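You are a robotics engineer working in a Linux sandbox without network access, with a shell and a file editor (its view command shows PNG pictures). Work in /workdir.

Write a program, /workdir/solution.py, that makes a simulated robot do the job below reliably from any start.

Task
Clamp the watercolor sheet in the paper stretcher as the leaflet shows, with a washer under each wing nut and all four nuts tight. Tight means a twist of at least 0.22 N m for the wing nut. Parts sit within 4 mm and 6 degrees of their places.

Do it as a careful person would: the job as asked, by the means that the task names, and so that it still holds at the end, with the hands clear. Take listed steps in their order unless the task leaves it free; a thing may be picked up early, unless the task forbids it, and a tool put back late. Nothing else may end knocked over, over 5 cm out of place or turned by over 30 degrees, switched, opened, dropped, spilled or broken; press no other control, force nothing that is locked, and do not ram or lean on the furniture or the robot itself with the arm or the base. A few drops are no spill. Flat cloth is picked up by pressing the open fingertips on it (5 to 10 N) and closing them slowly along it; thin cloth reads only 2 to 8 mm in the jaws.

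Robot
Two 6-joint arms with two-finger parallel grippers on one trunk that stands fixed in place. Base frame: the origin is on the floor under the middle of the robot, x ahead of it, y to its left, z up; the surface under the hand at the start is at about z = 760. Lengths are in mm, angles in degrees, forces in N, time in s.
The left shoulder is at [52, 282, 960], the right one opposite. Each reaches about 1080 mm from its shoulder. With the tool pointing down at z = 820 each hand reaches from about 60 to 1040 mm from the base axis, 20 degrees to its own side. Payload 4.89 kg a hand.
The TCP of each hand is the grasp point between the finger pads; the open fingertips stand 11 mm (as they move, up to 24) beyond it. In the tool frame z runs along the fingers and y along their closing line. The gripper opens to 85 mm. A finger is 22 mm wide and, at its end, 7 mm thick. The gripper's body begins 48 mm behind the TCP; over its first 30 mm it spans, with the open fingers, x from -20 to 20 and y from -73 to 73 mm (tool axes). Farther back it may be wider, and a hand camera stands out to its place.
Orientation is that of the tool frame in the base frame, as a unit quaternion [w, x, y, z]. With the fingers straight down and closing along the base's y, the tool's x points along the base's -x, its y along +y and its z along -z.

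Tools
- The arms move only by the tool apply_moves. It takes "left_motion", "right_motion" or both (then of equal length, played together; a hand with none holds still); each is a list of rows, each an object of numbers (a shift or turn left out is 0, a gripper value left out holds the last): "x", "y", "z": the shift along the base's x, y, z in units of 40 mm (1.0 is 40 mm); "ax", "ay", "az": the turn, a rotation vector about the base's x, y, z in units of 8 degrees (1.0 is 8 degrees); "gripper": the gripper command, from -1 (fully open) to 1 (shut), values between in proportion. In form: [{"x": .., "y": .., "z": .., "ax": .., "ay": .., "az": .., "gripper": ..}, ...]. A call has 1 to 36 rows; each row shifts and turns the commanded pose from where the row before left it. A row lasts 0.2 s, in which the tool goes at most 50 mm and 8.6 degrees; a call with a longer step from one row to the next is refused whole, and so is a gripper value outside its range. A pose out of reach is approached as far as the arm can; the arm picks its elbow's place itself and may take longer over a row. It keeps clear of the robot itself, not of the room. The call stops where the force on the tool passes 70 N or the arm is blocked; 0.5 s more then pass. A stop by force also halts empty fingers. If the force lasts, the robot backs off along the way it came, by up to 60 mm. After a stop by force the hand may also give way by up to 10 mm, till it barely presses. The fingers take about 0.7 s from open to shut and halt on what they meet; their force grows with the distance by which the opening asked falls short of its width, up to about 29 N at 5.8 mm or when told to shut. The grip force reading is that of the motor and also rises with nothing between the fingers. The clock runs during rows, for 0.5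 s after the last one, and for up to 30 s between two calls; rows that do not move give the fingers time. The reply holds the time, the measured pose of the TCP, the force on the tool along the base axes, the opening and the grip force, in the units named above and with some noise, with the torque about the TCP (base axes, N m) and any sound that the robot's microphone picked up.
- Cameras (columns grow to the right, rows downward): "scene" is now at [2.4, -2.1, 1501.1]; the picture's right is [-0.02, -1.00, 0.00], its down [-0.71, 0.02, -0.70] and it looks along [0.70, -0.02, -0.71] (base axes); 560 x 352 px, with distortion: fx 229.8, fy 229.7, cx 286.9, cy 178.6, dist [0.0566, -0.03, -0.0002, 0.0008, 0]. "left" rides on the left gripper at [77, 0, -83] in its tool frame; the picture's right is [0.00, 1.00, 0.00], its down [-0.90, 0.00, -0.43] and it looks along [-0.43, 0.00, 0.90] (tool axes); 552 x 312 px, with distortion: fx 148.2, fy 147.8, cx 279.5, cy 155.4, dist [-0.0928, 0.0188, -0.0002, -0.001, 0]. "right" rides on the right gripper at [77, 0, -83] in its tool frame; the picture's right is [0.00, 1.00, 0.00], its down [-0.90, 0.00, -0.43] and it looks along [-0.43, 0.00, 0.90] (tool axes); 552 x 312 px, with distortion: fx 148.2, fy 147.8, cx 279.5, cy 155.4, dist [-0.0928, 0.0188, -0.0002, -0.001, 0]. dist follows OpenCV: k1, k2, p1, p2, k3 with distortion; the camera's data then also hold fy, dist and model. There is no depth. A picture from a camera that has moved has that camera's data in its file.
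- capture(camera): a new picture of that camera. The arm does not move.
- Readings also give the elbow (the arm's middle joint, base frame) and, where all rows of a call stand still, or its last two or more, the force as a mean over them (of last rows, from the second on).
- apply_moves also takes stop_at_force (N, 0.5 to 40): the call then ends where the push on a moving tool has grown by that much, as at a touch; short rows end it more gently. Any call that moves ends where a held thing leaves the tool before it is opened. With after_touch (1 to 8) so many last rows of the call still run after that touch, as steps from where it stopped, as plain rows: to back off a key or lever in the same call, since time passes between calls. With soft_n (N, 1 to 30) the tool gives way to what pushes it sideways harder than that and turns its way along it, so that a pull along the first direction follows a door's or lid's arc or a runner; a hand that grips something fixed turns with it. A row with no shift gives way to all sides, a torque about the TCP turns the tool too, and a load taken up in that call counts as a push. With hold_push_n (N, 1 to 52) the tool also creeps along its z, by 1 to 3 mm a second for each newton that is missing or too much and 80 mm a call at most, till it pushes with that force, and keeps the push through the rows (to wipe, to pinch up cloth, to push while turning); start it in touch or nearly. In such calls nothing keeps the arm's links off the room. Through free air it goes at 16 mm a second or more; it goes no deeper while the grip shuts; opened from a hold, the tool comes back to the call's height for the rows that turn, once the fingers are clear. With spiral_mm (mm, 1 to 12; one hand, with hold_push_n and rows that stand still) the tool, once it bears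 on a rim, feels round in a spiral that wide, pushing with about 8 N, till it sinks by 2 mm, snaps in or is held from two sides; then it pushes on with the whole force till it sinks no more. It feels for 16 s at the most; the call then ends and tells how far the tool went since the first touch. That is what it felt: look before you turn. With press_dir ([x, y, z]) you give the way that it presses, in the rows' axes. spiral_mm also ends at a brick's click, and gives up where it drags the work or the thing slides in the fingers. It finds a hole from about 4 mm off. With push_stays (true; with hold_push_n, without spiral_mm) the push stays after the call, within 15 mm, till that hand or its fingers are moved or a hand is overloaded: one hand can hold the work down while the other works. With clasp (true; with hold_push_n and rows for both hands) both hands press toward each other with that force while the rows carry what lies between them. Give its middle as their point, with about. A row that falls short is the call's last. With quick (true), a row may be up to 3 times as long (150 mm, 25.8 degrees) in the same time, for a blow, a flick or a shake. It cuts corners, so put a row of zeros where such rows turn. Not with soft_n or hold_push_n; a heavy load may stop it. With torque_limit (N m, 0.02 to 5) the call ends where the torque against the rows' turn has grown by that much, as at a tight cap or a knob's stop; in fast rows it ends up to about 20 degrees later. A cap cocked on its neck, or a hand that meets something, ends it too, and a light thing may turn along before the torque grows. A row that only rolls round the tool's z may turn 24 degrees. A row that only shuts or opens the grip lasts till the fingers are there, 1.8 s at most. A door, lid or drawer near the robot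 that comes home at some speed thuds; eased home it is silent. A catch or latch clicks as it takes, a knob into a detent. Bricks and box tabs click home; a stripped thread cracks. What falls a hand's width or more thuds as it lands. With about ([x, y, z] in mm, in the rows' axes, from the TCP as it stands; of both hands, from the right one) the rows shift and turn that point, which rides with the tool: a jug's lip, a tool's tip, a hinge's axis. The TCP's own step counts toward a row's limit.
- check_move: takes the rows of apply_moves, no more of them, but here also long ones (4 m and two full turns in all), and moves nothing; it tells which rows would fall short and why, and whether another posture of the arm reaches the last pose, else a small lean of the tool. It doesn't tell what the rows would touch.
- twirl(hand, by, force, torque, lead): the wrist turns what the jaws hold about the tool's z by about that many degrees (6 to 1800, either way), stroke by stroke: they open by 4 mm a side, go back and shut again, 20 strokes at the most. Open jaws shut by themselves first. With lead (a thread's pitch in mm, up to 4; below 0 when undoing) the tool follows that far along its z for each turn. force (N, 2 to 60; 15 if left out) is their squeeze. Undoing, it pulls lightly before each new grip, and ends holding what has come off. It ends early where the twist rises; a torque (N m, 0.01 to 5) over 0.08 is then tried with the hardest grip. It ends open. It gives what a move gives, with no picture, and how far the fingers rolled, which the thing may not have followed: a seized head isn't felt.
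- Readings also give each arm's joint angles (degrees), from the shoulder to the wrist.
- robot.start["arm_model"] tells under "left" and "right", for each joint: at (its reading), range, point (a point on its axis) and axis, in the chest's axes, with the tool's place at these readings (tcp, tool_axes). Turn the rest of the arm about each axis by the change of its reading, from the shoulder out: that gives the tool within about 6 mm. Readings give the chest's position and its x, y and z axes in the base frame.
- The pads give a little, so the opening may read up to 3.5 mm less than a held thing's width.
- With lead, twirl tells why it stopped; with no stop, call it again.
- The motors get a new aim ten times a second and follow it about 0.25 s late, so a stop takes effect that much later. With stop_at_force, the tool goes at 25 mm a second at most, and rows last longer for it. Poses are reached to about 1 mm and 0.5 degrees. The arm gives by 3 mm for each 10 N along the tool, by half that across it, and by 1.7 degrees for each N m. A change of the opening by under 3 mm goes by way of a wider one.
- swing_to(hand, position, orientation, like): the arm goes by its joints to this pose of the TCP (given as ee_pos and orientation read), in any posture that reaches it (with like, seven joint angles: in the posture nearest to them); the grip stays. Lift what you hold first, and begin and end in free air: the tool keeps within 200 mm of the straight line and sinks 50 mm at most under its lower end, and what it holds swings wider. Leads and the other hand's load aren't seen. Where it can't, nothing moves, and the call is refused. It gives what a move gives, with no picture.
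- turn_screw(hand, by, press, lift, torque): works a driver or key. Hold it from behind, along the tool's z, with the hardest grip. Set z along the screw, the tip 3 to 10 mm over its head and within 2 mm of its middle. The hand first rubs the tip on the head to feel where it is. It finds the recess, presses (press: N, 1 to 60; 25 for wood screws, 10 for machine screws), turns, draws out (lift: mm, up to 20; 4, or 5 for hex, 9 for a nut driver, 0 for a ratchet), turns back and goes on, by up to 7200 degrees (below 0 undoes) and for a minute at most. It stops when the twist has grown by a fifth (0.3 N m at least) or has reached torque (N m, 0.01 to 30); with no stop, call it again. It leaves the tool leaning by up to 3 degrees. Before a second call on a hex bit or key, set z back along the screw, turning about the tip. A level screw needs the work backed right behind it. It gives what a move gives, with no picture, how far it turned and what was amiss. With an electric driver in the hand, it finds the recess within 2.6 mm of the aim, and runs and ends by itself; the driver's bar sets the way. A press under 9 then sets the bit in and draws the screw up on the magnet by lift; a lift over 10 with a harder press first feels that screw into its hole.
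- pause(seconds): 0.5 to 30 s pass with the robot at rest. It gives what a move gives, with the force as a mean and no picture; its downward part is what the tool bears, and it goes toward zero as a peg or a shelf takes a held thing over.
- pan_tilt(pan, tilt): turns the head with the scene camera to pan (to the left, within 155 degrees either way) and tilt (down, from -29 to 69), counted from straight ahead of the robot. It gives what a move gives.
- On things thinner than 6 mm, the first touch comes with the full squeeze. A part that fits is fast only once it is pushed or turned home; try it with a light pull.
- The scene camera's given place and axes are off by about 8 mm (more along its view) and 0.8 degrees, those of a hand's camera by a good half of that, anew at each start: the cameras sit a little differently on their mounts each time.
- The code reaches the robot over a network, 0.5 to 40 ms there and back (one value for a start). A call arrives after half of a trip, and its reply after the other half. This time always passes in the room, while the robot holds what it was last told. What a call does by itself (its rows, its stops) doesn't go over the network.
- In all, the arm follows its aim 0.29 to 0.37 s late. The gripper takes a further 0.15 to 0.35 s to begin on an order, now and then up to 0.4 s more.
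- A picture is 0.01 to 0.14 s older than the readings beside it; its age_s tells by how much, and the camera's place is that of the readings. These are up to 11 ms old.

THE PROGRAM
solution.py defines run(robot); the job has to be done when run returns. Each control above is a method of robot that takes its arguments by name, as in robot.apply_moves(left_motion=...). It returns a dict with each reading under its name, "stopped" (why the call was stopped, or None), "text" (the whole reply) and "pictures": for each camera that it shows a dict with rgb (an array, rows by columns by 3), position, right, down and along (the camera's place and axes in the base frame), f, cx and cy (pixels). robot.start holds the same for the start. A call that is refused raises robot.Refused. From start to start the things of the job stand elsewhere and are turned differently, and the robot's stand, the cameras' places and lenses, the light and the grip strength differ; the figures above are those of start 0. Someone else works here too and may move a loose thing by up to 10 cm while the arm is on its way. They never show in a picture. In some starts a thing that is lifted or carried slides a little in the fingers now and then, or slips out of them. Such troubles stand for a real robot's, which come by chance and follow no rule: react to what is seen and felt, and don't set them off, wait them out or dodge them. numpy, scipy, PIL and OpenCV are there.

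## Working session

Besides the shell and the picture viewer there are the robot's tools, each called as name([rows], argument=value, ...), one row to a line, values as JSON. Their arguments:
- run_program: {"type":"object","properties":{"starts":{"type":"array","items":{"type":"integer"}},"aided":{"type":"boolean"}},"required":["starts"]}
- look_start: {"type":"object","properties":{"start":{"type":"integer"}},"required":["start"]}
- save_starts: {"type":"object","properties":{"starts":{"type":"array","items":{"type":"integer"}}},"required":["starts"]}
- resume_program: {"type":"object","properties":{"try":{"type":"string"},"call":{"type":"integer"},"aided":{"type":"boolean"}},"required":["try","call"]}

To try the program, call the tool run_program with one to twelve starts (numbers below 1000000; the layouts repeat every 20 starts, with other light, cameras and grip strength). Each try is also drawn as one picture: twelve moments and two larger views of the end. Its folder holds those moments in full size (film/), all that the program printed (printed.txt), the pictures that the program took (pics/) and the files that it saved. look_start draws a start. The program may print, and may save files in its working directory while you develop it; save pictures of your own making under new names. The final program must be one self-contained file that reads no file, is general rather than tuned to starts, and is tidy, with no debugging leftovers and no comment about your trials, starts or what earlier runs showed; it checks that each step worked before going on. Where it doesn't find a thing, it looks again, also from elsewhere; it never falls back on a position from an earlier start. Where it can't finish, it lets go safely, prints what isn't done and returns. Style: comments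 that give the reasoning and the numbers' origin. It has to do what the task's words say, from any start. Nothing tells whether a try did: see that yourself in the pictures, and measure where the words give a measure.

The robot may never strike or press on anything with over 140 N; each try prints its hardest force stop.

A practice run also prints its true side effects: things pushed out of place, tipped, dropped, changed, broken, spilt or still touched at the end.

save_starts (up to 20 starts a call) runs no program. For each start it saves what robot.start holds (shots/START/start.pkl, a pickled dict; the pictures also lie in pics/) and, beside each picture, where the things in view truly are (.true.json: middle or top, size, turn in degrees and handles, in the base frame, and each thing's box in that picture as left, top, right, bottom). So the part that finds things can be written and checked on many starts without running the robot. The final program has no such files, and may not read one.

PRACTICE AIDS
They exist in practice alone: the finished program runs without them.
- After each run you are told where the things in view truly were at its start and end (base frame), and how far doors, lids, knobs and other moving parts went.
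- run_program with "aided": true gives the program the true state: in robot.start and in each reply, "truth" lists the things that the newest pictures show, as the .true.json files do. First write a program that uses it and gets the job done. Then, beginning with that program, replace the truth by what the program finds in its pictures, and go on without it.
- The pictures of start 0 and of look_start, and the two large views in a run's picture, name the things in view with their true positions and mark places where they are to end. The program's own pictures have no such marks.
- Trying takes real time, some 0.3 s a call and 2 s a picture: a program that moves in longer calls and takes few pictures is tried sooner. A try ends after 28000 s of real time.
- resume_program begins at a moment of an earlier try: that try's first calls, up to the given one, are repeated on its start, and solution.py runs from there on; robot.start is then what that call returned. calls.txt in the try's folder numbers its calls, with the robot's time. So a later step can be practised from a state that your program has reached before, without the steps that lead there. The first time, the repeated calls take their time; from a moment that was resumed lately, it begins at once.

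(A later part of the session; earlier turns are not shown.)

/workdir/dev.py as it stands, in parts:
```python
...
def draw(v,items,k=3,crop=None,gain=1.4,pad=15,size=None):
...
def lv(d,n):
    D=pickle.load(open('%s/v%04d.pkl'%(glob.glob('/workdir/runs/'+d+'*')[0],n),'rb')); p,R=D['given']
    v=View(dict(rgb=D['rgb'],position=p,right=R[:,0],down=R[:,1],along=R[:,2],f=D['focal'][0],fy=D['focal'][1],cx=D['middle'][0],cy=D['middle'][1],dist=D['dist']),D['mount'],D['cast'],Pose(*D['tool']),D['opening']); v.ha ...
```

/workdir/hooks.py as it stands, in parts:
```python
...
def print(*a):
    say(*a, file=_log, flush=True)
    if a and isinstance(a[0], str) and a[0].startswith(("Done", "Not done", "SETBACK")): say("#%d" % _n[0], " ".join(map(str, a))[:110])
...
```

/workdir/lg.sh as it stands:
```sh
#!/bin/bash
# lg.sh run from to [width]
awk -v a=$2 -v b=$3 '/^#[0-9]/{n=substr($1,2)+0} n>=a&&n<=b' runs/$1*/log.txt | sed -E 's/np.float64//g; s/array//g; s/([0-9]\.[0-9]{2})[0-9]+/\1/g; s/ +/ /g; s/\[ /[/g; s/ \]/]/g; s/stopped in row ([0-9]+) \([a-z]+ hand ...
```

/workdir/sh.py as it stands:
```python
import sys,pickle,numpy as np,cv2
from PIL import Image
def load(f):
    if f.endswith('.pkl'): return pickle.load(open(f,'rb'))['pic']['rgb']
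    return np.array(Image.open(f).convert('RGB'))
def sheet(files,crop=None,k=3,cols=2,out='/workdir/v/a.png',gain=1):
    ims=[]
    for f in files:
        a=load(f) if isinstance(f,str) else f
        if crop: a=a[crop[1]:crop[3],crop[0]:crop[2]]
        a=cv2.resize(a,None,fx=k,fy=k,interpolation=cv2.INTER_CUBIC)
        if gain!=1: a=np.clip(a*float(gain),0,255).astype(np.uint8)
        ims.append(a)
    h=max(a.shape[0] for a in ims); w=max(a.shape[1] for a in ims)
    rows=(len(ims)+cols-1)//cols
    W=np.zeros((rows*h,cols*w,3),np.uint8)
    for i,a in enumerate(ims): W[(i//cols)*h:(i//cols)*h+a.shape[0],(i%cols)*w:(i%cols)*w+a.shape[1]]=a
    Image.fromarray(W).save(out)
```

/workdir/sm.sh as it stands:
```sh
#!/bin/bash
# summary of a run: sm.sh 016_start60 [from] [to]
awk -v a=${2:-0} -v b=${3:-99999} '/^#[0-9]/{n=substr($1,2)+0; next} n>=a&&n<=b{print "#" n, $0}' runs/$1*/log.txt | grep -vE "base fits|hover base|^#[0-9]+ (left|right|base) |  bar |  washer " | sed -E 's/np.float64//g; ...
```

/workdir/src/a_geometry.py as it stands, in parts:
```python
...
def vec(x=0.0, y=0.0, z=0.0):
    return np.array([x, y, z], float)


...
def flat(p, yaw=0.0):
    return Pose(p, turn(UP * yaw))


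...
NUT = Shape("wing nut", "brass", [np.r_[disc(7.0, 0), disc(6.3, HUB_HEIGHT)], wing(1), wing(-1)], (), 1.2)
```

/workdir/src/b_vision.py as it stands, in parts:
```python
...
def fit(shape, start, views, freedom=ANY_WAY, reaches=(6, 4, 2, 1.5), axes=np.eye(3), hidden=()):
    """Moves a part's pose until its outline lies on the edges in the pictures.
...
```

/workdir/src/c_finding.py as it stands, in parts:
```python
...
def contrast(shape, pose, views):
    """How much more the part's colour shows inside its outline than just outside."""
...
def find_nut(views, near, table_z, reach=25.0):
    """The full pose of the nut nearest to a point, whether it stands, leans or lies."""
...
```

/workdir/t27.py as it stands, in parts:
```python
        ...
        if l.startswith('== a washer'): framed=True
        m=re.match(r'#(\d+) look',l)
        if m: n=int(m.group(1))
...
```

```bash
cd /workdir && ./lg.sh 019_start116 606 630 170; cat > t26.py <<'E'
from dev import *
ims=[]
for n,ns,p in ((507,(503,505,507),(548.67,-381.4,763.4)),(534,(),None),(562,(),(560.69,-386.09,768)),(589,(),(553.9,-396.45,766.67))):
    pass
import re
L=open('runs/019_start116/log.txt').read().split('\n')
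looks=[int(m.group(1)) for l in L for m in [re.match(r'#(\d+) look',l)] if m]
for n,p in ((507,(548.67,-381.4,763.4)),(534,(560,-380,766)),(562,(560.69,-386.09,768)),(589,(553.9,-396.45,766.67))):
    i=looks.index(n); V=[lv('019_start116',k) for k in looks[i-2:i+2]]
    nut=find_nut(V[:3],vec(*p),760); print(nut.p,nut.quality,nut.R[:,2],nut.R[:,0])
    for v in V: ims.append(draw(v,[(NUT,nut)],k=7,size=360,gain=1.3))
sheet(ims,k=1,cols=4)
E
python3 t26.py
```

```text
#606 t943 r n15 [679. 40. 867.8] yaw -87.6 lean 0.2 F [0.3 0.3 0.7] T [-0.02 -0.01 0.02] w 21.9 
#607 t945 r n9 [679.9 38.7 850.5] yaw -87.6 lean 65.2 F [0.1 -0.8 -0.1] T [-0.01 -0.01 -0.02] w 21.9 
#608 t947 r n4 [678.2 40. 817.6] yaw -87.8 lean 65.2 F [1. 0.2 -0.5] T [0. 0. 0.02] w 21.9 {saf6} 
#609 t948 r n3 [678.2 40.2 817.4] yaw -87.9 lean 65.2 F [-0.1 -0.3 0.3] T [0. 0.02 0.01] w 21.9 {saf6} 
#610 t950 r n3 [678.1 38.6 816.8] yaw -87.9 lean 65.2 F [0.5 -0.3 -0.5] T [0.02 -0.05 -0.04] w 21.9 {saf6} 
#611 t951 r n3 [678.1 39.7 817.1] yaw -87.7 lean 65.2 F [0. -0.4 0.5] T [0. 0.03 -0.02] w 21.9 {saf6} 
#612 t953 r n9 [678.6 38.9 811.2] yaw -87.9 lean 65.2 F [-0.4 -0.3 0.4] T [0.01 -0.02 0.] w 21.9 {saf3} STOP8 touch
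STAND [-0.09 -0.45 1.72]
#613 t954 r n1 [678.5 39. 811.2] yaw -87.8 lean 65.0 F [-0.3 0.7 -0.5] T [0.01 0.02 -0.02] w 46.4 
#614 t956 r n5 [678.6 12.6 833.1] yaw -87.9 lean 65.2 F [0. 0.5 -0.3] T [0.01 0. 0.01] w 46.4 
#615 t957 r n1 [678.7 11.7 865.4] yaw -87.8 lean 65.0 F [-0.3 0. -0.5] T [-0.02 0. 0.01] w 46.4 
#616 t961 r n15 [736.3 -32.1 851.2] yaw 0.1 lean 0.3 F [-0.3 0.3 -0.4] T [0.02 0.04 0.01] w 19.9 
#617 look right
#618 t962 r n1 [735.9 -32.1 867.7] yaw 0.1 lean 0.2 F [-0.7 -0.3 0.1] T [0. 0. -0.01] w 19.9 
#619 t964 r n5 [733.6 144.6 847.5] yaw 0.0 lean 0.3 F [0.3 -0.2 0.3] T [0. 0.02 0.02] w 19.9 
#620 look right
#621 t966 r n1 [733.8 144.4 869.] yaw 0.0 lean 0.4 F [0.5 0. 0.2] T [0.01 -0.02 0.01] w 19.9 
#622 t967 r n3 [734.1 54.5 849.6] yaw -0.0 lean 0.4 F [-0.3 -0.1 0.5] T [0.02 0.01 0.] w 19.9 
#623 look right
 nut (([682.89, 53.44, 780.86]), 0.52, 1.02)
locate wing nut [678.02 55.2 780.8] -> (([682.77, 53.48, 780.8]), 35.2, 0.0)
#624 t970 r n1 [734.7 53.9 867.2] yaw 0.1 lean 0.4 F [0.5 0.4 0.4] T [0.03 0.01 0.] w 19.9 
#625 t971 r n6 [684.2 52.6 846.2] yaw 35.2 lean 0.0 F [-0.2 -0.4 0.] T [0.04 0.03 -0.02] w 18.1 
#626 look right
take wing nut [-0.36 -0.86 -0.05] 0.37
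#627 t973 r n3 [681.5 54.6 829.7] yaw 35.0 lean 0.0 F [0.5 0.3 -0.2] T [0.03 -0.01 0.] w 18.1 {saf6} 
#628 t974 r n3 [683.2 53.3 831.] yaw 35.0 lean 0.0 F [-0.3 -0.8 0.4] T [0. 0.01 0.] w 18.1 {saf6} 
#629 t976 r n4 [682.7 54.2 817.9] yaw 35.0 lean 0.0 F [-0.4 -0.2 1.1] T [-0.03 -0.01 -0.01] w 18.1 {saf5} 
#630 t977 r n3 [682.3 53.3 816.2] yaw 35.0 lean 0.0 F [0.3 0.2 -1.] T [0.02 0.01 -0.01] w 18.1 {saf6} 
[ 549.58 -381.04  768.1 ] 0.6482673702442605 [-0.98 -0.11 -0.14] [ 0.15 -0.95 -0.28]
[ 560.55 -380.36  766.  ] 0.685206055746313 [-0.77  0.12  0.63] [0.64 0.1  0.76]
[ 560.82 -381.47  765.39] 0.6243878006211252 [-0.74  0.02  0.68] [ 0.67 -0.07  0.74]
[ 553.93 -396.55  766.54] 0.6473359778255301 [-0.9  -0.43  0.06] [ 0.42 -0.83  0.37]
```

View /workdir/v/a.png

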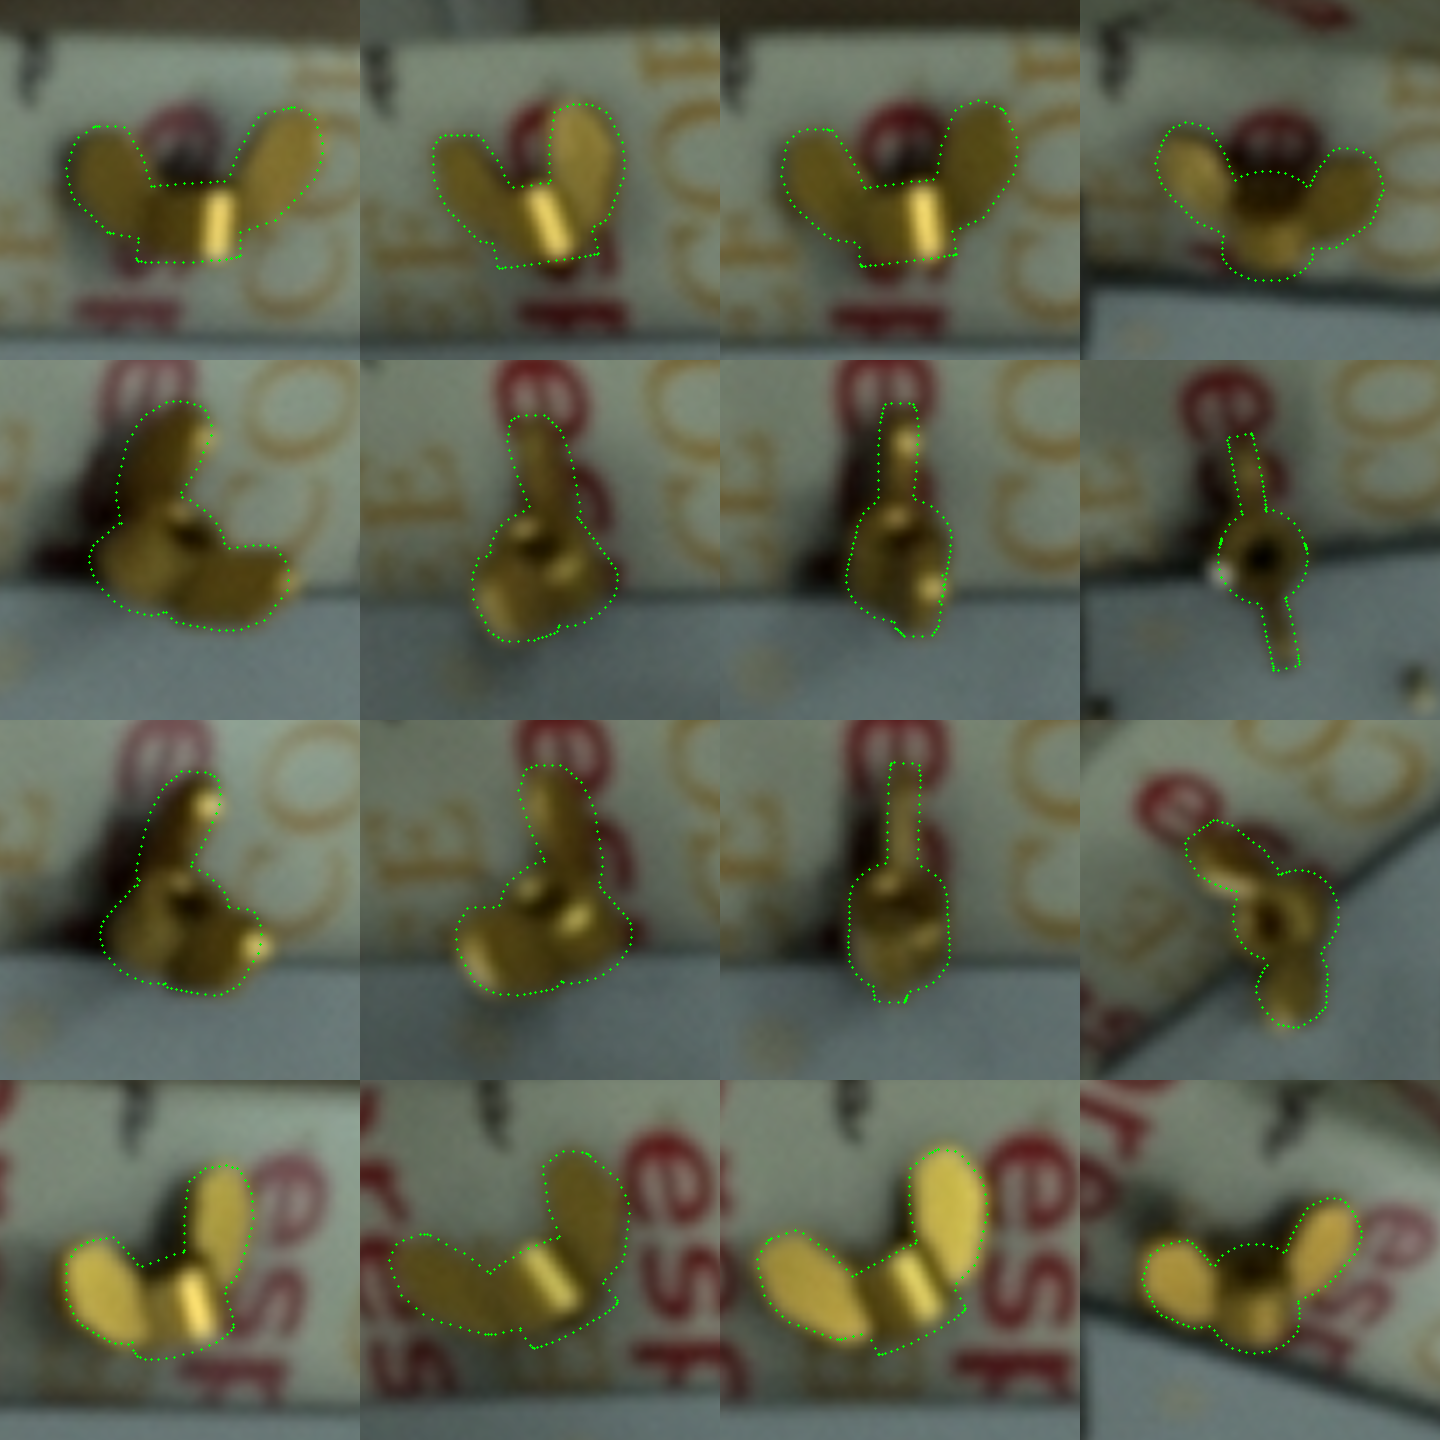

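```bash
cd /workdir && for r in 103 104 116 117; do echo == $r; ./sm.sh 019_start$r 300 1000 110 | grep -E "locate wing|STAND|SETB" | cut -c1-105; done; echo; ./lg.sh 019_start116 100 130 150 | grep -v "{saf6}"; echo; ./lg.sh 019_start117 100 145 150 | grep -v "{saf6}"
```

```text
== 103
#307 locate wing nut [736.12 -387.99 771.] -> (([738.71, -386.62, 768.]), -8.8, 0.0)
#386 locate wing nut [598. -340.87 771.] -> (([599.75, -339.27, 768.]), 45.8, 0.0)
#459 locate wing nut [559. -448.12 771.] -> (([552.36, -447.94, 760.]), 15.9, 0.0)
#531 locate wing nut [531.37 -223.87 771.] -> (([529.62, -217.55, 760.]), 108.5, 0.0)
#540 SETBACK the right hand was stopped: stopped in row 25 (right hand): the held thing left the tool; th
#559 locate wing nut [598. -96.14 771.] -> (([597.31, -97.64, 760.]), 57.5, 0.0)
== 104
#444 locate wing nut [626.26 -449.94 771.] -> (([626.89, -453.86, 760.]), 97.1, 0.0)
#525 locate wing nut [540.13 -401.19 771.] -> None
#534 locate wing nut [488.13 -176.94 771.] -> (([485.9 , -170.01, 760.]), 86.5, 0.0)
#612 locate wing nut [580.76 -365.44 771.] -> (([579.69, -363.6 , 768.]), 140.3, 0.0)
#623 SETBACK the right hand was stopped: stopped in row 12 (right hand): the held thing left the tool; th
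#642 locate wing nut [627.88 -50.87 771.] -> None
#651 locate wing nut [595.38 -50.87 771.] -> None
#660 locate wing nut [522.26 -397.94 771.] -> (([530.76, -400.72, 760.]), -9.5, 0.0)
#715 SETBACK the fingers lost the wing nut
#775 locate wing nut [627.88 -464.56 771.] -> None
#784 locate wing nut [486.51 -162.31 771.] -> None
#793 locate wing nut [736.76 -401.19 771.] -> None
#808 locate wing nut [608.38 -242.76 771.] -> (([609.08, -242.14, 768.]), 2.1, 0.0)
== 116
#354 locate wing nut [567.13 -429.59 771.] -> (([568.33, -427.74, 768.]), 14.6, 0.0)
#434 locate wing nut [698.76 -455.59 771.] -> (([701.34, -457.74, 760.]), 117.1, 0.0)
#507 locate wing nut [544.38 -387.34 771.] -> (([548.67, -381.4 , 763.43]), -86.7, 77.2)
#516 SETBACK the fingers did not get hold of the wing nut
#534 locate wing nut [548.67 -381.4 763.43] -> (([560.54, -380.35, 765.99]), 8.5, 50.7)
#544 SETBACK the fingers did not get hold of the wing nut
#562 locate wing nut [560.54 -380.35 765.99] -> (([560.69, -386.09, 773.99]), -136.5, 90.7)
#570 SETBACK the fingers did not get hold of the wing nut
#589 locate wing nut [560.69 -386.09 773.99] -> (([553.9 , -396.45, 766.67]), -63.0, 87.2)
#612 STAND [-0.09 -0.45 1.72]
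#623 locate wing nut [678.02 55.2 780.8] -> (([682.77, 53.48, 780.8]), 35.2, 0.0)
#695 locate wing nut [645.13 -496.21 771.] -> (([646.69, -496.15, 760.]), 12.5, 0.0)
== 117
#348 locate wing nut [686.01 -369.45 771.] -> (([687.45, -368.46, 768.]), 158.9, 0.0)
#428 locate wing nut [651.89 -460.45 771.] -> (([652.98, -462.89, 760.]), 87.5, 0.0)
#438 SETBACK the right hand was stopped: stopped in row 10 (right hand): the held thing left the tool; th
#457 locate wing nut [734.76 -127.26 771.] -> (([735.21, -124.83, 765.39]), 112.4, 12.2)
#474 STAND [-0.24 0.09 -1.83]
#485 locate wing nut [697.43 50.31 780.8] -> (([698.49, 51.42, 780.8]), -179.4, 0.0)
#559 locate wing nut [702.26 -457.2 771.] -> (([706.83, -459.4 , 760.]), 154.0, 0.0)
#570 SETBACK the right hand was stopped: stopped in row 8 (right hand): the held thing left the tool; the
#589 locate wing nut [710.39 -395.36 771.] -> (([713.6 , -399.14, 760.]), 169.2, 0.0)
#635 SETBACK the fingers lost the wing nut
#653 locate wing nut [536.51 -299.57 771.] -> (([541.56, -294.25, 767.59]), -86.9, 90.3)
#671 STAND [-0.52 0.76 1.67]
#682 locate wing nut [696.34 92.62 780.8] -> (([702.98, 93.83, 780.8]), 35.6, 0.0)
#696 SETBACK the right hand was stopped: stopped in row 3 (right hand): the force on the tool changed by 
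#718 locate wing nut [703.59 94.38 780.4] -> (([702.8 , 95.98, 780.8]), 35.9, 0.0)
#733 SETBACK the right hand was stopped: stopped in row 3 (right hand): the force on the tool changed by 
#797 locate wing nut [703.15 95.6 781.2] -> (([700.81, 96.75, 780.8]), 36.5, 0.0)

#100 t145 r n1 [432.3 -191.9 867.4] yaw 89.7 lean 0.2 F [0.3 -1. -0.5] T [0. -0.01 0.] w 40.0 
#101 t146 r n3 [556.5 -195.9 869.3] yaw 89.8 lean 0.2 F [-1.1 -0.4 0.] T [-0.01 0.02 0.02] w 40.0 
#102 look right
 bar 0.67 0.66 0.35 [-32.18 -1.82 -0.29]
locate short bar [553.85 -215.79 783.07] -> (([549.95, -218.86, 772.17]), 90.1, 32.2)
#103 t149 r n7 [520.8 -220.3 816.3] yaw 90.6 lean 32.2 F [1.1 -0.5 -0.3] T [-0.01 0. 0.01] w 40.0 
#104 look right
take short bar [0.11 0.18 -0.41] 0.6
#108 t155 r n4 [536.6 -218.2 792.8] yaw 90.1 lean 32.2 F [0. 0.3 0.8] T [-0.03 0.01 -0.01] w 39.5 {saf5} STOP4 touch
#109 t155 r n1 [536.8 -219.3 793.8] yaw 90.2 lean 32.3 F [0.3 0.4 -0.7] T [0.01 -0.03 0.02] w 39.5 
#110 t157 r n1 [536.5 -219.4 794.2] yaw 89.6 lean 32.2 F [-0.4 -0.1 0.2] T [0.01 -0.05 -0.01] w 0.1 STOP1 held thing left the tool; the commanded pose
#111 t158 r n1 [536.5 -219.4 794.3] yaw 89.6 lean 32.3 F [-0.5 0.9 0.2] T [0. 0.01 -0.01] w 38.7 
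SETBACK the fingers did not get hold of the short bar
#112 t160 r n4 [523.1 -220.7 814.2] yaw 89.6 lean 32.3 F [0.7 0. -0.2] T [-0.03 -0.04 0.01] w 38.7 
#113 t161 r n2 [520.1 -221.5 870.5] yaw 89.6 lean 32.3 F [-0.2 0.2 0.8] T [-0.02 -0.02 0.] w 38.7 
#114 t164 r n12 [725.7 14.5 934.5] yaw 3.3 lean 0.3 F [0.4 0.3 0.1] T [-0.03 0.05 0.03] w 38.7 
#115 look right
 base fits [(([687.61, 11.55]), 93.23, 0.7), (([687.6 , 11.59]), 93.24, 0.69)]
CHECK short bar 0.05 [-0.53 -1.86 0.] False
#116 t167 r n13 [432.3 -243.2 827.7] yaw -90.2 lean 0.3 F [0.8 0.5 -0.9] T [0.01 0.01 -0.02] w 40.1 
#117 look right
#118 t168 r n1 [430.9 -242.8 869.3] yaw -90.0 lean 0.2 F [-0.4 -0.2 -0.2] T [-0.02 -0.07 -0.03] w 40.1 
#119 t170 r n4 [551.1 -238.8 860.6] yaw -90.0 lean 0.4 F [0. -0.5 0.2] T [0. 0.01 -0.01] w 40.1 
#120 look right
 bar 0.66 0.49 0.45 [39.7 0.18 -0.67]
locate short bar [549.95 -218.86 772.17] -> (([559.34, -219.21, 773.06]), -90.4, 39.7)
#121 t171 r n1 [551. -237.8 868.4] yaw -90.0 lean 0.2 F [-0.5 -0.2 -0.1] T [0.02 -0.01 -0.03] w 40.1 
#122 t173 r n7 [524.9 -201.7 809.9] yaw -90.5 lean 39.8 F [-0.1 0.2 -0.3] T [-0.02 0. 0.01] w 40.1 
#123 look right
take short bar [-0.01 -0.54 0.03] 0.63
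#128 t180 r n4 [543.8 -200.8 793.6] yaw -90.5 lean 39.7 F [-0.2 0.3 0.2] T [0.01 -0.01 0.] w 39.5 {saf5} STOP4 touch
#129 t181 r n1 [543.4 -201.1 794.6] yaw -90.5 lean 39.7 F [-0.7 0. -0.2] T [-0.02 -0.03 -0.04] w 39.9 
#130 t182 r n1 [543.4 -201.1 794.6] yaw -90.5 lean 39.8 F [0.6 -0.6 -0.1] T [0. 0.03 0.] w 25.9 

#100 look right
#101 t144 r n1 [426.1 -132.9 870.4] yaw 87.7 lean 0.3 F [-0.1 0.9 0.4] T [0. -0.03 0.] w 39.9 
#102 t146 r n4 [550.1 -137.7 859.2] yaw 87.7 lean 0.3 F [0.5 -0.2 -1.1] T [0.04 -0.01 -0.02] w 39.9 
#103 look right
 bar 0.61 0.72 0.45 [-36.75 0.21 -0.26]
locate short bar [548.94 -159.16 772.02] -> (([547.51, -158.89, 772.99]), 87.4, 36.7)
#104 t148 r n1 [550.4 -137.7 867.7] yaw 87.7 lean 0.2 F [0. 0.3 0.1] T [-0.02 -0.04 -0.05] w 39.9 
#105 t150 r n7 [518.4 -157.5 814.3] yaw 87.4 lean 36.7 F [0.3 0.9 -1.] T [-0.03 -0.02 -0.01] w 39.3 
#106 look right
take short bar [0.79 -0.14 -0.33] 0.51
#108 t153 r n4 [533.1 -157.5 792.9] yaw 87.4 lean 36.7 F [0.7 -0.4 0.9] T [0.03 -0.05 -0.01] w 39.1 {saf5} STOP4 touch
#109 t153 r n1 [532.8 -157.4 793.6] yaw 87.4 lean 36.7 F [1. -0.4 0.] T [-0.03 0.01 0.] w 39.3 
#110 t155 r n1 [532.3 -157.4 794.1] yaw 87.4 lean 36.8 F [-0.6 -0.2 2.6] T [0. -0.02 -0.01] w 0.0 
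#111 t156 r n1 [532.3 -157.3 793.1] yaw 87.4 lean 36.8 F [0.4 0.5 -0.4] T [-0.01 0.03 0.] w 39.0 
SETBACK the fingers did not get hold of the short bar
#112 t158 r n4 [517. -157. 813.2] yaw 87.4 lean 36.8 F [-0.3 -0.3 0.1] T [0.03 0.01 -0.03] w 39.0 
#113 t159 r n2 [518.5 -158.2 868.3] yaw 87.4 lean 36.8 F [-0.5 0.9 1.] T [-0.03 0.04 -0.03] w 39.0 
#114 t162 r n12 [732.2 54.1 935.3] yaw 0.5 lean 0.4 F [-0.5 0.3 -0.7] T [-0.01 -0.01 0.02] w 39.0 
#115 look right
 base fits [(([697.63, 52.25]), 90.59, 0.79), (([697.61, 52.27]), 90.61, 0.78)]
CHECK short bar 0.05 [-0.47 -1.84 0.] False
#116 t165 r n12 [428.6 -133. 832.3] yaw 87.6 lean 0.4 F [-0.1 -1.2 -0.3] T [-0.01 -0.01 0.01] w 39.9 
#117 look right
#118 t166 r n1 [430.3 -133.4 867.9] yaw 87.6 lean 0.1 F [0.3 -0.4 -0.5] T [0. 0.03 -0.02] w 39.9 
#119 t168 r n4 [548.1 -137.4 860.2] yaw 87.1 lean 0.5 F [0.1 0.3 0.3] T [0.01 0. 0.02] w 39.9 
#120 look right
 bar 0.77 0.63 0.53 [-42.83 -0.57 2.29]
locate short bar [547.51 -158.89 772.99] -> (([554.66, -158.57, 774.4]), 89.6, 42.8)
#121 t170 r n1 [548.5 -137.2 867.2] yaw 87.1 lean 0.4 F [0. 0.1 0.5] T [0.03 -0.01 0.01] w 39.9 
#122 t172 r n8 [520.2 -175.6 812.5] yaw 89.6 lean 42.9 F [-0.3 -0.7 -0.3] T [0.02 -0.01 -0.01] w 39.9 
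#123 look right
take short bar [-1.01 -0.67 -0.2] 0.47
#125 t175 r n4 [535.8 -175.6 793.8] yaw 89.6 lean 42.9 F [-0.3 -0.5 0.3] T [0. 0.01 0.02] w 39.9 {saf5} STOP4 touch
#126 t175 r n1 [535.8 -175.8 795.] yaw 89.6 lean 42.9 F [-0.1 0.2 0.2] T [0.01 0. 0.01] w 39.9 
SETBACK the fingers do not get down beside the short bar
#127 t177 r n4 [519.2 -175.9 811.7] yaw 89.6 lean 42.9 F [0.6 -0.7 -0.1] T [0.01 -0.06 0.] w 39.9 
#128 t178 r n2 [518.6 -175. 868.4] yaw 89.6 lean 42.9 F [-0.3 0.1 -0.6] T [-0.02 0. 0.02] w 39.9 
#129 t181 r n13 [734. 51.1 939.1] yaw 0.8 lean 0.2 F [-1.1 0.8 0.5] T [0. -0.02 0.02] w 39.9 
#130 look right
 base fits [(([697.78, 52.36]), 90.54, 0.82), (([697.78, 52.34]), 90.54, 0.81)]
CHECK short bar 0.08 [0.14 -2.33 0.] False
#131 t185 r n13 [435.5 -136.9 831.2] yaw 89.5 lean 0.1 F [-0.1 -0.8 -0.2] T [-0.01 0.02 0.] w 39.9 
#132 look right
#133 t186 r n1 [435.8 -135.8 866.4] yaw 89.4 lean 0.2 F [0.3 1.1 0.3] T [0.01 -0.01 -0.03] w 39.9 
#134 t187 r n4 [554.5 -135.7 862.4] yaw 89.9 lean 0.2 F [0.1 1.2 0.4] T [-0.02 0.01 0.01] w 39.9 
#135 look right
 bar 0.79 0.6 0.54 [-37.24 0.34 0.26]
locate short bar [554.66 -158.57 774.4] -> (([554.93, -158.49, 773.2]), 89.8, 37.2)
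#136 t188 r n1 [555. -135.6 868.1] yaw 89.9 lean 0.2 F [-0.5 0.6 0.7] T [0. 0. -0.03] w 39.9 
#137 t190 r n7 [523. -152.5 812.8] yaw 89.7 lean 37.3 F [0.6 -1.2 0.5] T [0.01 0. -0.03] w 39.9 
#138 look right
take short bar [-0.19 -0.08 0.03] 0.6
#144 t198 r n4 [540.9 -150.3 793.2] yaw 89.8 lean 37.2 F [-0.3 -0.6 -0.7] T [-0.03 0.02 -0.01] w 39.9 {saf5} STOP4 touch
#145 t199 r n1 [540.8 -150.6 794.2] yaw 89.7 lean 37.3 F [0.2 0.3 0.1] T [-0.01 -0.01 0.01] w 39.9 
```

```bash
cd /workdir && ./lg.sh 019_start117 682 700 160; ./lg.sh 019_start117 718 736 160; ./lg.sh 019_start117 797 822 160
```

```text
#682 look right
 nut (([703.02, 92.89, 780.77]), 0.56, 3.44)
locate wing nut [696.34 92.62 780.8] -> (([702.98, 93.83, 780.8]), 35.6, 0.0)
#683 t1074 r n1 [752.3 93.2 868.3] yaw -0.1 lean 0.3 F [-0.4 0.6 0.1] T [-0.04 -0.04 0.] w 20.5 
#684 t1076 r n6 [703. 93. 845.4] yaw 35.7 lean 0.3 F [0.7 0.2 0.1] T [-0.01 -0.03 -0.01] w 18.3 
#685 look right
take wing nut [-0.3 -0.19 -0.] 0.56
#686 t1077 r n3 [704.3 95.3 831.6] yaw 35.6 lean 0.3 F [-0.2 -0.7 0.] T [0. 0.02 0.02] w 18.3 {saf6} 
#687 t1078 r n3 [702.4 92.9 831.3] yaw 35.6 lean 0.3 F [0.2 0.9 -0.2] T [-0.01 0. -0.01] w 18.3 {saf6} 
#688 t1080 r n3 [702.5 93.8 831.] yaw 35.6 lean 0.3 F [0.8 0.2 0.] T [0.02 0.01 0.01] w 18.3 {saf6} 
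#689 t1081 r n4 [703.1 93.9 817.5] yaw 35.7 lean 0.2 F [-0.1 -0.7 -0.7] T [-0.05 -0.01 0.02] w 18.3 {saf5} 
#690 t1083 r n1 [703.1 94. 817.5] yaw 35.7 lean 0.2 F [-0.3 -0.2 0.] T [-0.04 -0.02 -0.01] w 3.3 
#691 t1084 r n3 [702.7 92.8 841.3] yaw 35.7 lean 0.2 F [0.1 -0.3 -1.] T [-0.01 -0.01 0.] w 3.3 
#692 t1085 r n1 [702.7 93.8 867.8] yaw 35.7 lean 0.2 F [0.4 -0.2 -1.1] T [0. -0.04 0.01] w 3.3 
#693 t1088 r n12 [758.1 140.1 875.] yaw 130.1 lean 0.1 F [0.4 0.4 -0.5] T [-0.01 0.04 -0.02] w 3.3 
#694 look right
 hover base 0.5 [-0.29 -1.08] -0.53
#695 t1090 r n1 [757. 140.2 852.5] yaw 129.9 lean 0.1 F [0.4 0.9 1.4] T [0.03 -0.06 0.01] w 3.3 {saf6} 
#696 t1091 r n3 [757.1 140.2 851.8] yaw 129.9 lean 0.1 F [0.8 0.8 0.6] T [-0.02 0.01 0.] w 3.3 {saf6} STOP3 touch
SETBACK the right hand was stopped: STOP3 touch
#697 t1092 r n1 [758.4 140.5 867.7] yaw 129.9 lean 0.1 F [-0.3 0.5 -0.5] T [-0.03 0.02 -0.02] w 3.3 
#698 t1095 r n13 [701.9 92.4 841.8] yaw 36.1 lean 0.2 F [-0.4 0.4 -0.1] T [-0.02 0.01 0.] w 3.3 
#699 t1097 r n7 [703.9 94.4 817.1] yaw 35.6 lean 0.3 F [-0.2 -0.3 0.4] T [-0.04 0.01 0.] w 3.3 {saf5} 
#700 t1099 r n1 [703.9 94.4 817.2] yaw 35.6 lean 0.3 F [0.4 0.2 0.2] T [-0.03 0. 0.01] w 17.8 
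#718 look right
 nut (([702.99, 95.44, 780.83]), 0.58, 2.94)
locate wing nut [703.59 94.38 780.4] -> (([702.8 , 95.98, 780.8]), 35.9, 0.0)
#719 t1119 r n1 [761. 93.1 867.6] yaw -0.1 lean 0.1 F [0.2 0. -0.1] T [0.02 -0.02 -0.03] w 20.2 
#720 t1121 r n6 [701.3 97.5 847.5] yaw 36.2 lean 0.3 F [0.2 0. -0.5] T [-0.02 0.02 0.02] w 18.6 
#721 look right
take wing nut [-0.37 -0.68 -0.05] 0.49
#722 t1122 r n3 [703.1 96.6 829.5] yaw 36.2 lean 0.3 F [0.1 0.1 0.4] T [-0.01 0.05 0.] w 18.6 {saf6} 
#723 t1123 r n3 [704.2 95.3 830.4] yaw 36.2 lean 0.3 F [0. -0.2 0.4] T [-0.02 0. -0.03] w 18.6 {saf6} 
#724 t1124 r n3 [702. 96.2 830.6] yaw 36.2 lean 0.3 F [-0.6 0. -0.6] T [0.02 0.01 0.] w 18.6 {saf6} 
#725 t1126 r n3 [703.2 96.1 830.3] yaw 36.2 lean 0.3 F [0.2 0.1 0.] T [0. 0.01 -0.02] w 18.6 {saf6} 
#726 t1127 r n4 [702.8 96.1 817.3] yaw 35.7 lean 0.4 F [0.8 -0.8 0.4] T [-0.01 -0.02 -0.02] w 18.6 {saf5} 
#727 t1129 r n1 [702.9 96. 817.1] yaw 35.7 lean 0.4 F [0.6 0.6 -0.2] T [0. 0. 0.05] w 3.2 
#728 t1130 r n3 [703.7 95.9 841.4] yaw 35.7 lean 0.4 F [0.4 -0.1 0.7] T [0. -0.01 -0.01] w 3.2 
#729 t1131 r n1 [703.6 96.7 867.3] yaw 35.7 lean 0.4 F [-1.1 0. -0.4] T [0. 0.02 -0.02] w 3.2 
#730 t1134 r n12 [756.7 140.1 874.8] yaw 130.1 lean 0.3 F [0.4 0.4 -0.2] T [0. 0. -0.02] w 3.2 
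#731 look right
 hover base 0.48 [-0.8 -1.54] -0.47
#732 t1136 r n1 [757.2 139.3 852.4] yaw 129.9 lean 0.6 F [0.6 1.8 2.3] T [0.05 -0.05 -0.01] w 3.2 {saf6} 
#733 t1137 r n3 [757.3 139.4 851.4] yaw 130.1 lean 0.8 F [0.5 3.2 0.5] T [0.15 -0.01 -0.03] w 3.2 {saf6} STOP3 touch
SETBACK the right hand was stopped: STOP3 touch
#734 t1138 r n1 [757.9 137.5 868.4] yaw 129.9 lean 0.1 F [0.4 -0.6 0.4] T [0. 0. -0.02] w 3.2 
#735 t1141 r n13 [703.6 96.5 841.8] yaw 36.0 lean 0.5 F [-0.3 -0.3 -0.2] T [-0.02 -0.01 -0.02] w 3.2 
#736 t1143 r n7 [703.3 95.6 817.5] yaw 35.6 lean 0.5 F [0.3 0.8 0.1] T [-0.01 -0.05 0.03] w 3.2 {saf5} 
#797 look right
 nut (([701.07, 95.39, 780.24]), 0.58, 5.25)
locate wing nut [703.15 95.6 781.2] -> (([700.81, 96.75, 780.8]), 36.5, 0.0)
#798 t1245 r n1 [758.3 96.1 866.6] yaw 0.1 lean 0.3 F [-0.3 -0.4 -0.1] T [0. -0.02 0.01] w 20.1 
#799 t1246 r n6 [702. 96.4 846.5] yaw 36.6 lean 0.5 F [-0.3 -0.3 0.4] T [-0.01 -0.03 0.] w 18.2 
#800 look right
take wing nut [-0.46 -0.28 -0.06] 0.46
#801 t1248 r n3 [699.5 95.5 831.3] yaw 36.5 lean 0.3 F [0.9 -0.7 0.1] T [-0.01 0. -0.01] w 18.2 {saf6} 
#802 t1249 r n3 [700.6 96.7 831.2] yaw 36.5 lean 0.3 F [0.3 0.2 -0.3] T [0.03 0.01 0.] w 18.2 {saf6} 
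#803 t1250 r n4 [700.9 96.6 817.1] yaw 36.5 lean 0.5 F [-0.3 0.3 0.] T [0. 0. -0.01] w 18.2 {saf5} 
#804 t1252 r n3 [700.9 96.6 817.1] yaw 36.5 lean 0.3 F [0.6 0. -0.2] T [-0.01 -0.05 0.02] w 18.2 {saf6} 
#805 t1253 r n1 [700.9 96.6 817.2] yaw 36.5 lean 0.3 F [0.5 -0.3 0.6] T [-0.01 -0.02 -0.01] w 3.3 
#806 t1254 r n3 [701.9 97.8 841.8] yaw 36.5 lean 0.3 F [0.4 0.8 -1.2] T [-0.01 -0.01 0.01] w 3.3 
#807 t1256 r n1 [700.3 98.3 869.] yaw 36.5 lean 0.3 F [1.5 -0.5 -0.6] T [-0.01 0.01 0.01] w 3.3 
#808 t1259 r n11 [635.7 -44.2 874.3] yaw 122.1 lean 0.3 F [-0.4 0.1 -0.8] T [0.02 0.02 0.04] w 3.3 
#809 look right
 hover base 0.65 [0.6 -0.73] -0.51
#810 t1261 r n1 [634.1 -43. 852.5] yaw 122.1 lean 0.2 F [-0.5 -0.4 -0.5] T [0. 0.01 0.] w 3.3 {saf6} 
#811 t1262 r n3 [635.2 -42.9 845.2] yaw 122.1 lean 0.2 F [-0.4 0.3 0.3] T [0. -0.02 0.] w 3.3 {saf6} 
#812 t1263 r n3 [634.4 -44. 845.9] yaw 122.1 lean 0.2 F [0.4 0. -1.1] T [-0.04 -0.02 0.01] w 3.3 {saf6} 
#813 t1266 r n8 [633.7 -44. 842.] yaw 122.2 lean 0.2 F [0.1 -0.6 0.6] T [0.01 0.01 0.01] w 3.3 {saf4} STOP8 touch
DEPTH wing nut 1.4 off [-0.06 -0.45]
#814 t1269 r n12 [633.8 -44.8 841.3] yaw -128.2 lean 0.4 F [0.3 -3. 2.5] T [0.03 0. 0.] w 3.8 {'hold_push_n': 4, 'torque_limit': 0.15} 
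 fore 2.1 [0.3 -3. 2.5]
#815 t1270 r n2 [633.5 -43.9 842.4] yaw -127.9 lean 0.3 F [-0.4 0. -4.5] T [-0.13 0.06 -0.02] w 3.2 
#816 t1272 r n6 [633.5 -43.8 842.7] yaw -127.9 lean 0.3 F [0.3 0.2 -3.7] T [-0.01 -0.01 -0.01] w 3.2 
#817 t1273 r n3 [633. -44.2 841.3] yaw -127.9 lean 0.2 F [-0.8 -0.5 -0.8] T [0. -0.06 -0.01] w 3.2 {saf5} STOP3 touch
#818 t1276 r n10 [633.1 -44. 841.2] yaw 52.1 lean 0.3 F [0.2 0.3 0.1] T [0.04 0.02 0.] w 52.1 
#819 t1278 r n1 [633.1 -44.1 841.2] yaw 52.0 lean 0.3 F [-0.2 0. 0.5] T [0. 0.02 0.01] w 3.1 
#820 t1281 r n12 [633.5 -43.7 840.7] yaw -127.9 lean 0.3 F [0. 2.4 3.6] T [-0.02 0.05 0.] w 3.5 {'hold_push_n': 4, 'torque_limit': 0.16} 
#821 t1285 r n10 [633. -43.7 838.5] yaw 52.1 lean 0.4 F [0.2 -0.3 0.3] T [0. -0.03 0.02] w 51.9 
#822 t1287 r n1 [633.1 -43.8 839.] yaw 52.0 lean 0.3 F [1.1 -1.3 0.9] T [-0.02 -0.06 -0.07] w 3.4 
```

```bash
cd /workdir && ./lg.sh 019_start117 622 647 160;  ./sm.sh 019_start117 700 800 110; cat > t26.py <<'E'
from dev import *
import re
ims=[]
L=open('runs/019_start117/log.txt').read().split('\n')
looks=[int(m.group(1)) for l in L for m in [re.match(r'#(\d+) look',l)] if m]
print([l for l in looks if l>630])
E
python3 t26.py
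```

```text
#622 t985 r n12 [759.5 139.2 838.3] yaw -120.0 lean 0.2 F [3.1 1.3 2.7] T [-0.04 -0.01 0.03] w 3.8 {'hold_push_n': 4, 'torque_limit': 0.16} 
#623 t989 r n10 [759. 138.7 835.8] yaw 60.1 lean 0.2 F [0.4 -0.5 0.3] T [-0.03 -0.04 -0.01] w 52.1 
#624 t991 r n1 [759.1 138.9 837.8] yaw 60.0 lean 0.3 F [-0.2 0.3 3.7] T [-0.02 0.01 -0.04] w 3.0 
#625 t994 r n12 [759.4 138.9 837.2] yaw -119.7 lean 0.4 F [-0.9 -0.8 5.2] T [-0.03 0.06 0.01] w 3.6 {'hold_push_n': 4, 'torque_limit': 0.16} 
#626 t998 r n10 [758.9 138.8 834.] yaw 60.3 lean 0.3 F [-0.6 0.5 0.1] T [-0.02 -0.01 -0.01] w 52.5 
#627 t999 r n1 [759. 138.7 834.] yaw 60.1 lean 0.3 F [-0.3 1.1 -0.4] T [-0.01 -0.01 0.01] w 13.6 
#628 t1000 r n1 [759. 138.7 834.] yaw 60.1 lean 0.3 F [-0.4 0.3 -0.2] T [0.03 -0.02 -0.02] w 52.4 
#629 t1002 r n4 [758.9 138.5 834.9] yaw -10.2 lean 0.3 F [-0.5 0.4 0.] T [0. 0.01 -0.03] w 52.4 
#630 t1003 r n1 [759. 138.8 834.5] yaw -10.0 lean 0.3 F [0.6 1.3 0.] T [-0.01 0. 0.02] w 32.9 
#631 t1005 r n1 [759.1 137.9 834.4] yaw -10.0 lean 0.3 F [-1. 0.2 -0.2] T [0.01 0.01 -0.01] w 52.5 
#632 t1006 r n4 [759.2 139. 834.7] yaw 60.4 lean 0.4 F [-0.1 0.5 0.] T [0.02 0.02 0.] w 52.5 
#633 t1008 r n1 [759.1 138.2 834.1] yaw 60.3 lean 0.1 F [-0.8 0.4 0.] T [0. 0.02 0.01] w 13.7 
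#634 t1009 r n1 [759.1 138.2 835.4] yaw 60.3 lean 0.1 F [-0.1 -0.2 0.] T [0.01 -0.06 -0.01] w 52.5 
#635 t1010 r n4 [759. 138.1 834.5] yaw -10.2 lean 0.1 F [0.4 0.7 0.5] T [-0.01 0. 0.05] w 52.5 
SETBACK the fingers lost the wing nut
#636 t1012 r n4 [758.2 138.7 859.8] yaw -9.9 lean 0.2 F [-1.2 -1. 0.8] T [0.02 -0.01 0.04] w 52.5 
#637 t1013 r n1 [758.1 138.6 867.4] yaw -9.9 lean 0.1 F [0.1 -0.5 -0.1] T [0. -0.01 0.01] w 52.5 
#638 t1014 r n3 [734.1 48.4 937.1] yaw -1.0 lean 0.4 F [0.7 0.9 0.4] T [-0.02 0.01 -0.01] w 52.5 
#639 look right
 base fits [(([695.97, 48.62]), 89.52, 0.61), (([695.98, 48.6]), 89.52, 0.61)]
#640 t1018 r n4 [816. 49.9 867.5] yaw -0.1 lean 0.5 F [0. 0.6 -0.9] T [0. -0.03 0.] w 19.7 
#641 look right
#642 t1020 r n4 [736.1 164. 876.1] yaw 0.3 lean 0.3 F [-0.6 0.4 -0.3] T [-0.02 0.01 0.] w 19.7 
#643 look right
#644 t1021 r n2 [779.8 112.2 872.4] yaw -0.2 lean 0.3 F [-1. 0. -0.2] T [0.01 0.03 0.04] w 19.7 
#645 look right
 nut None
#646 t1025 r n13 [591.3 -388.4 837.7] yaw -0.1 lean 0.3 F [0.3 -0.2 -0.7] T [0.01 -0.02 0.01] w 19.7 
#647 look right
#710 nut None
#718 nut (([702.99, 95.44, 780.83]), 0.58, 2.94)
#718 locate wing nut [703.59 94.38 780.4] -> (([702.8 , 95.98, 780.8]), 35.9, 0.0)
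#721 take wing nut [-0.37 -0.68 -0.05] 0.49
#733 SETBACK the right hand was stopped: stopped in row 3 (right hand): the force on the tool changed by as mu
#747 nut (([757.46, 137.2 , 801.96]), 0.48, 11.11)
#761 TWIST free [0. 0.02 0. 0.03 0.03 0.04 0.04] 3.2 [758.6 139.4 837.8]
#785 TWIST [0. 0.18 0.22 0.23 0.25 0.26 0.31 0.34 0.38] 4.2 [757.9 140. 834.7]
#789 NUT [-0.8 -1.81 -1.14]
#789 == a wing nut
#797 nut (([701.07, 95.39, 780.24]), 0.58, 5.25)
#797 locate wing nut [703.15 95.6 781.2] -> (([700.81, 96.75, 780.8]), 36.5, 0.0)
#800 take wing nut [-0.46 -0.28 -0.06] 0.46
[639, 641, 643, 645, 647, 650, 653, 656, 676, 679, 682, 685, 694, 704, 706, 708, 710, 712, 715, 718, 721, 731, 741, 743, 745, 747, 789, 791, 794, 797, 800, 809, 860, 869, 879, 890]
```

```bash
cd /workdir && cat > t26.py <<'E'
from dev import *
ims=[]
for ns in ((641,643,645),(706,708,710),(743,745,747)):
    V=[lv('019_start117',k) for k in ns]
    nut=find_nut(V,vec(758,140,800),760); print(nut and (nut.p,nut.quality,nut.R[:,2],nut.R[:,0]))
    st=[fit(NUT,flat((758,140,801),y),V,(2,2,3,0,0,20),(4,3,2,1.5)) for y in range(0,180,30)]
    b=max(st,key=lambda p:p.quality+contrast(NUT,p,V)); print('  ',b.p,b.yaw,b.quality,contrast(NUT,b,V))
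    for v in V: ims.append(draw(v,[(NUT,b)],k=6,size=360,gain=1.3))
sheet(ims,k=1,cols=3)
E
python3 t26.py
```

```text
None
   [758.66 140.6  801.84] 60.40164513152119 0.5240445926881891 0.40287578105926514
None
   [758.8  140.1  801.82] 60.67406396238361 0.547497617241443 0.5000638961791992
(array([756.84, 135.95, 802.35]), 0.4713705223336355, array([0.1 , 0.26, 0.96]), array([ 0.48,  0.83, -0.27]))
   [758.45 140.32 802.72] 59.505216907821804 0.559307380600239 0.4574195444583893
```

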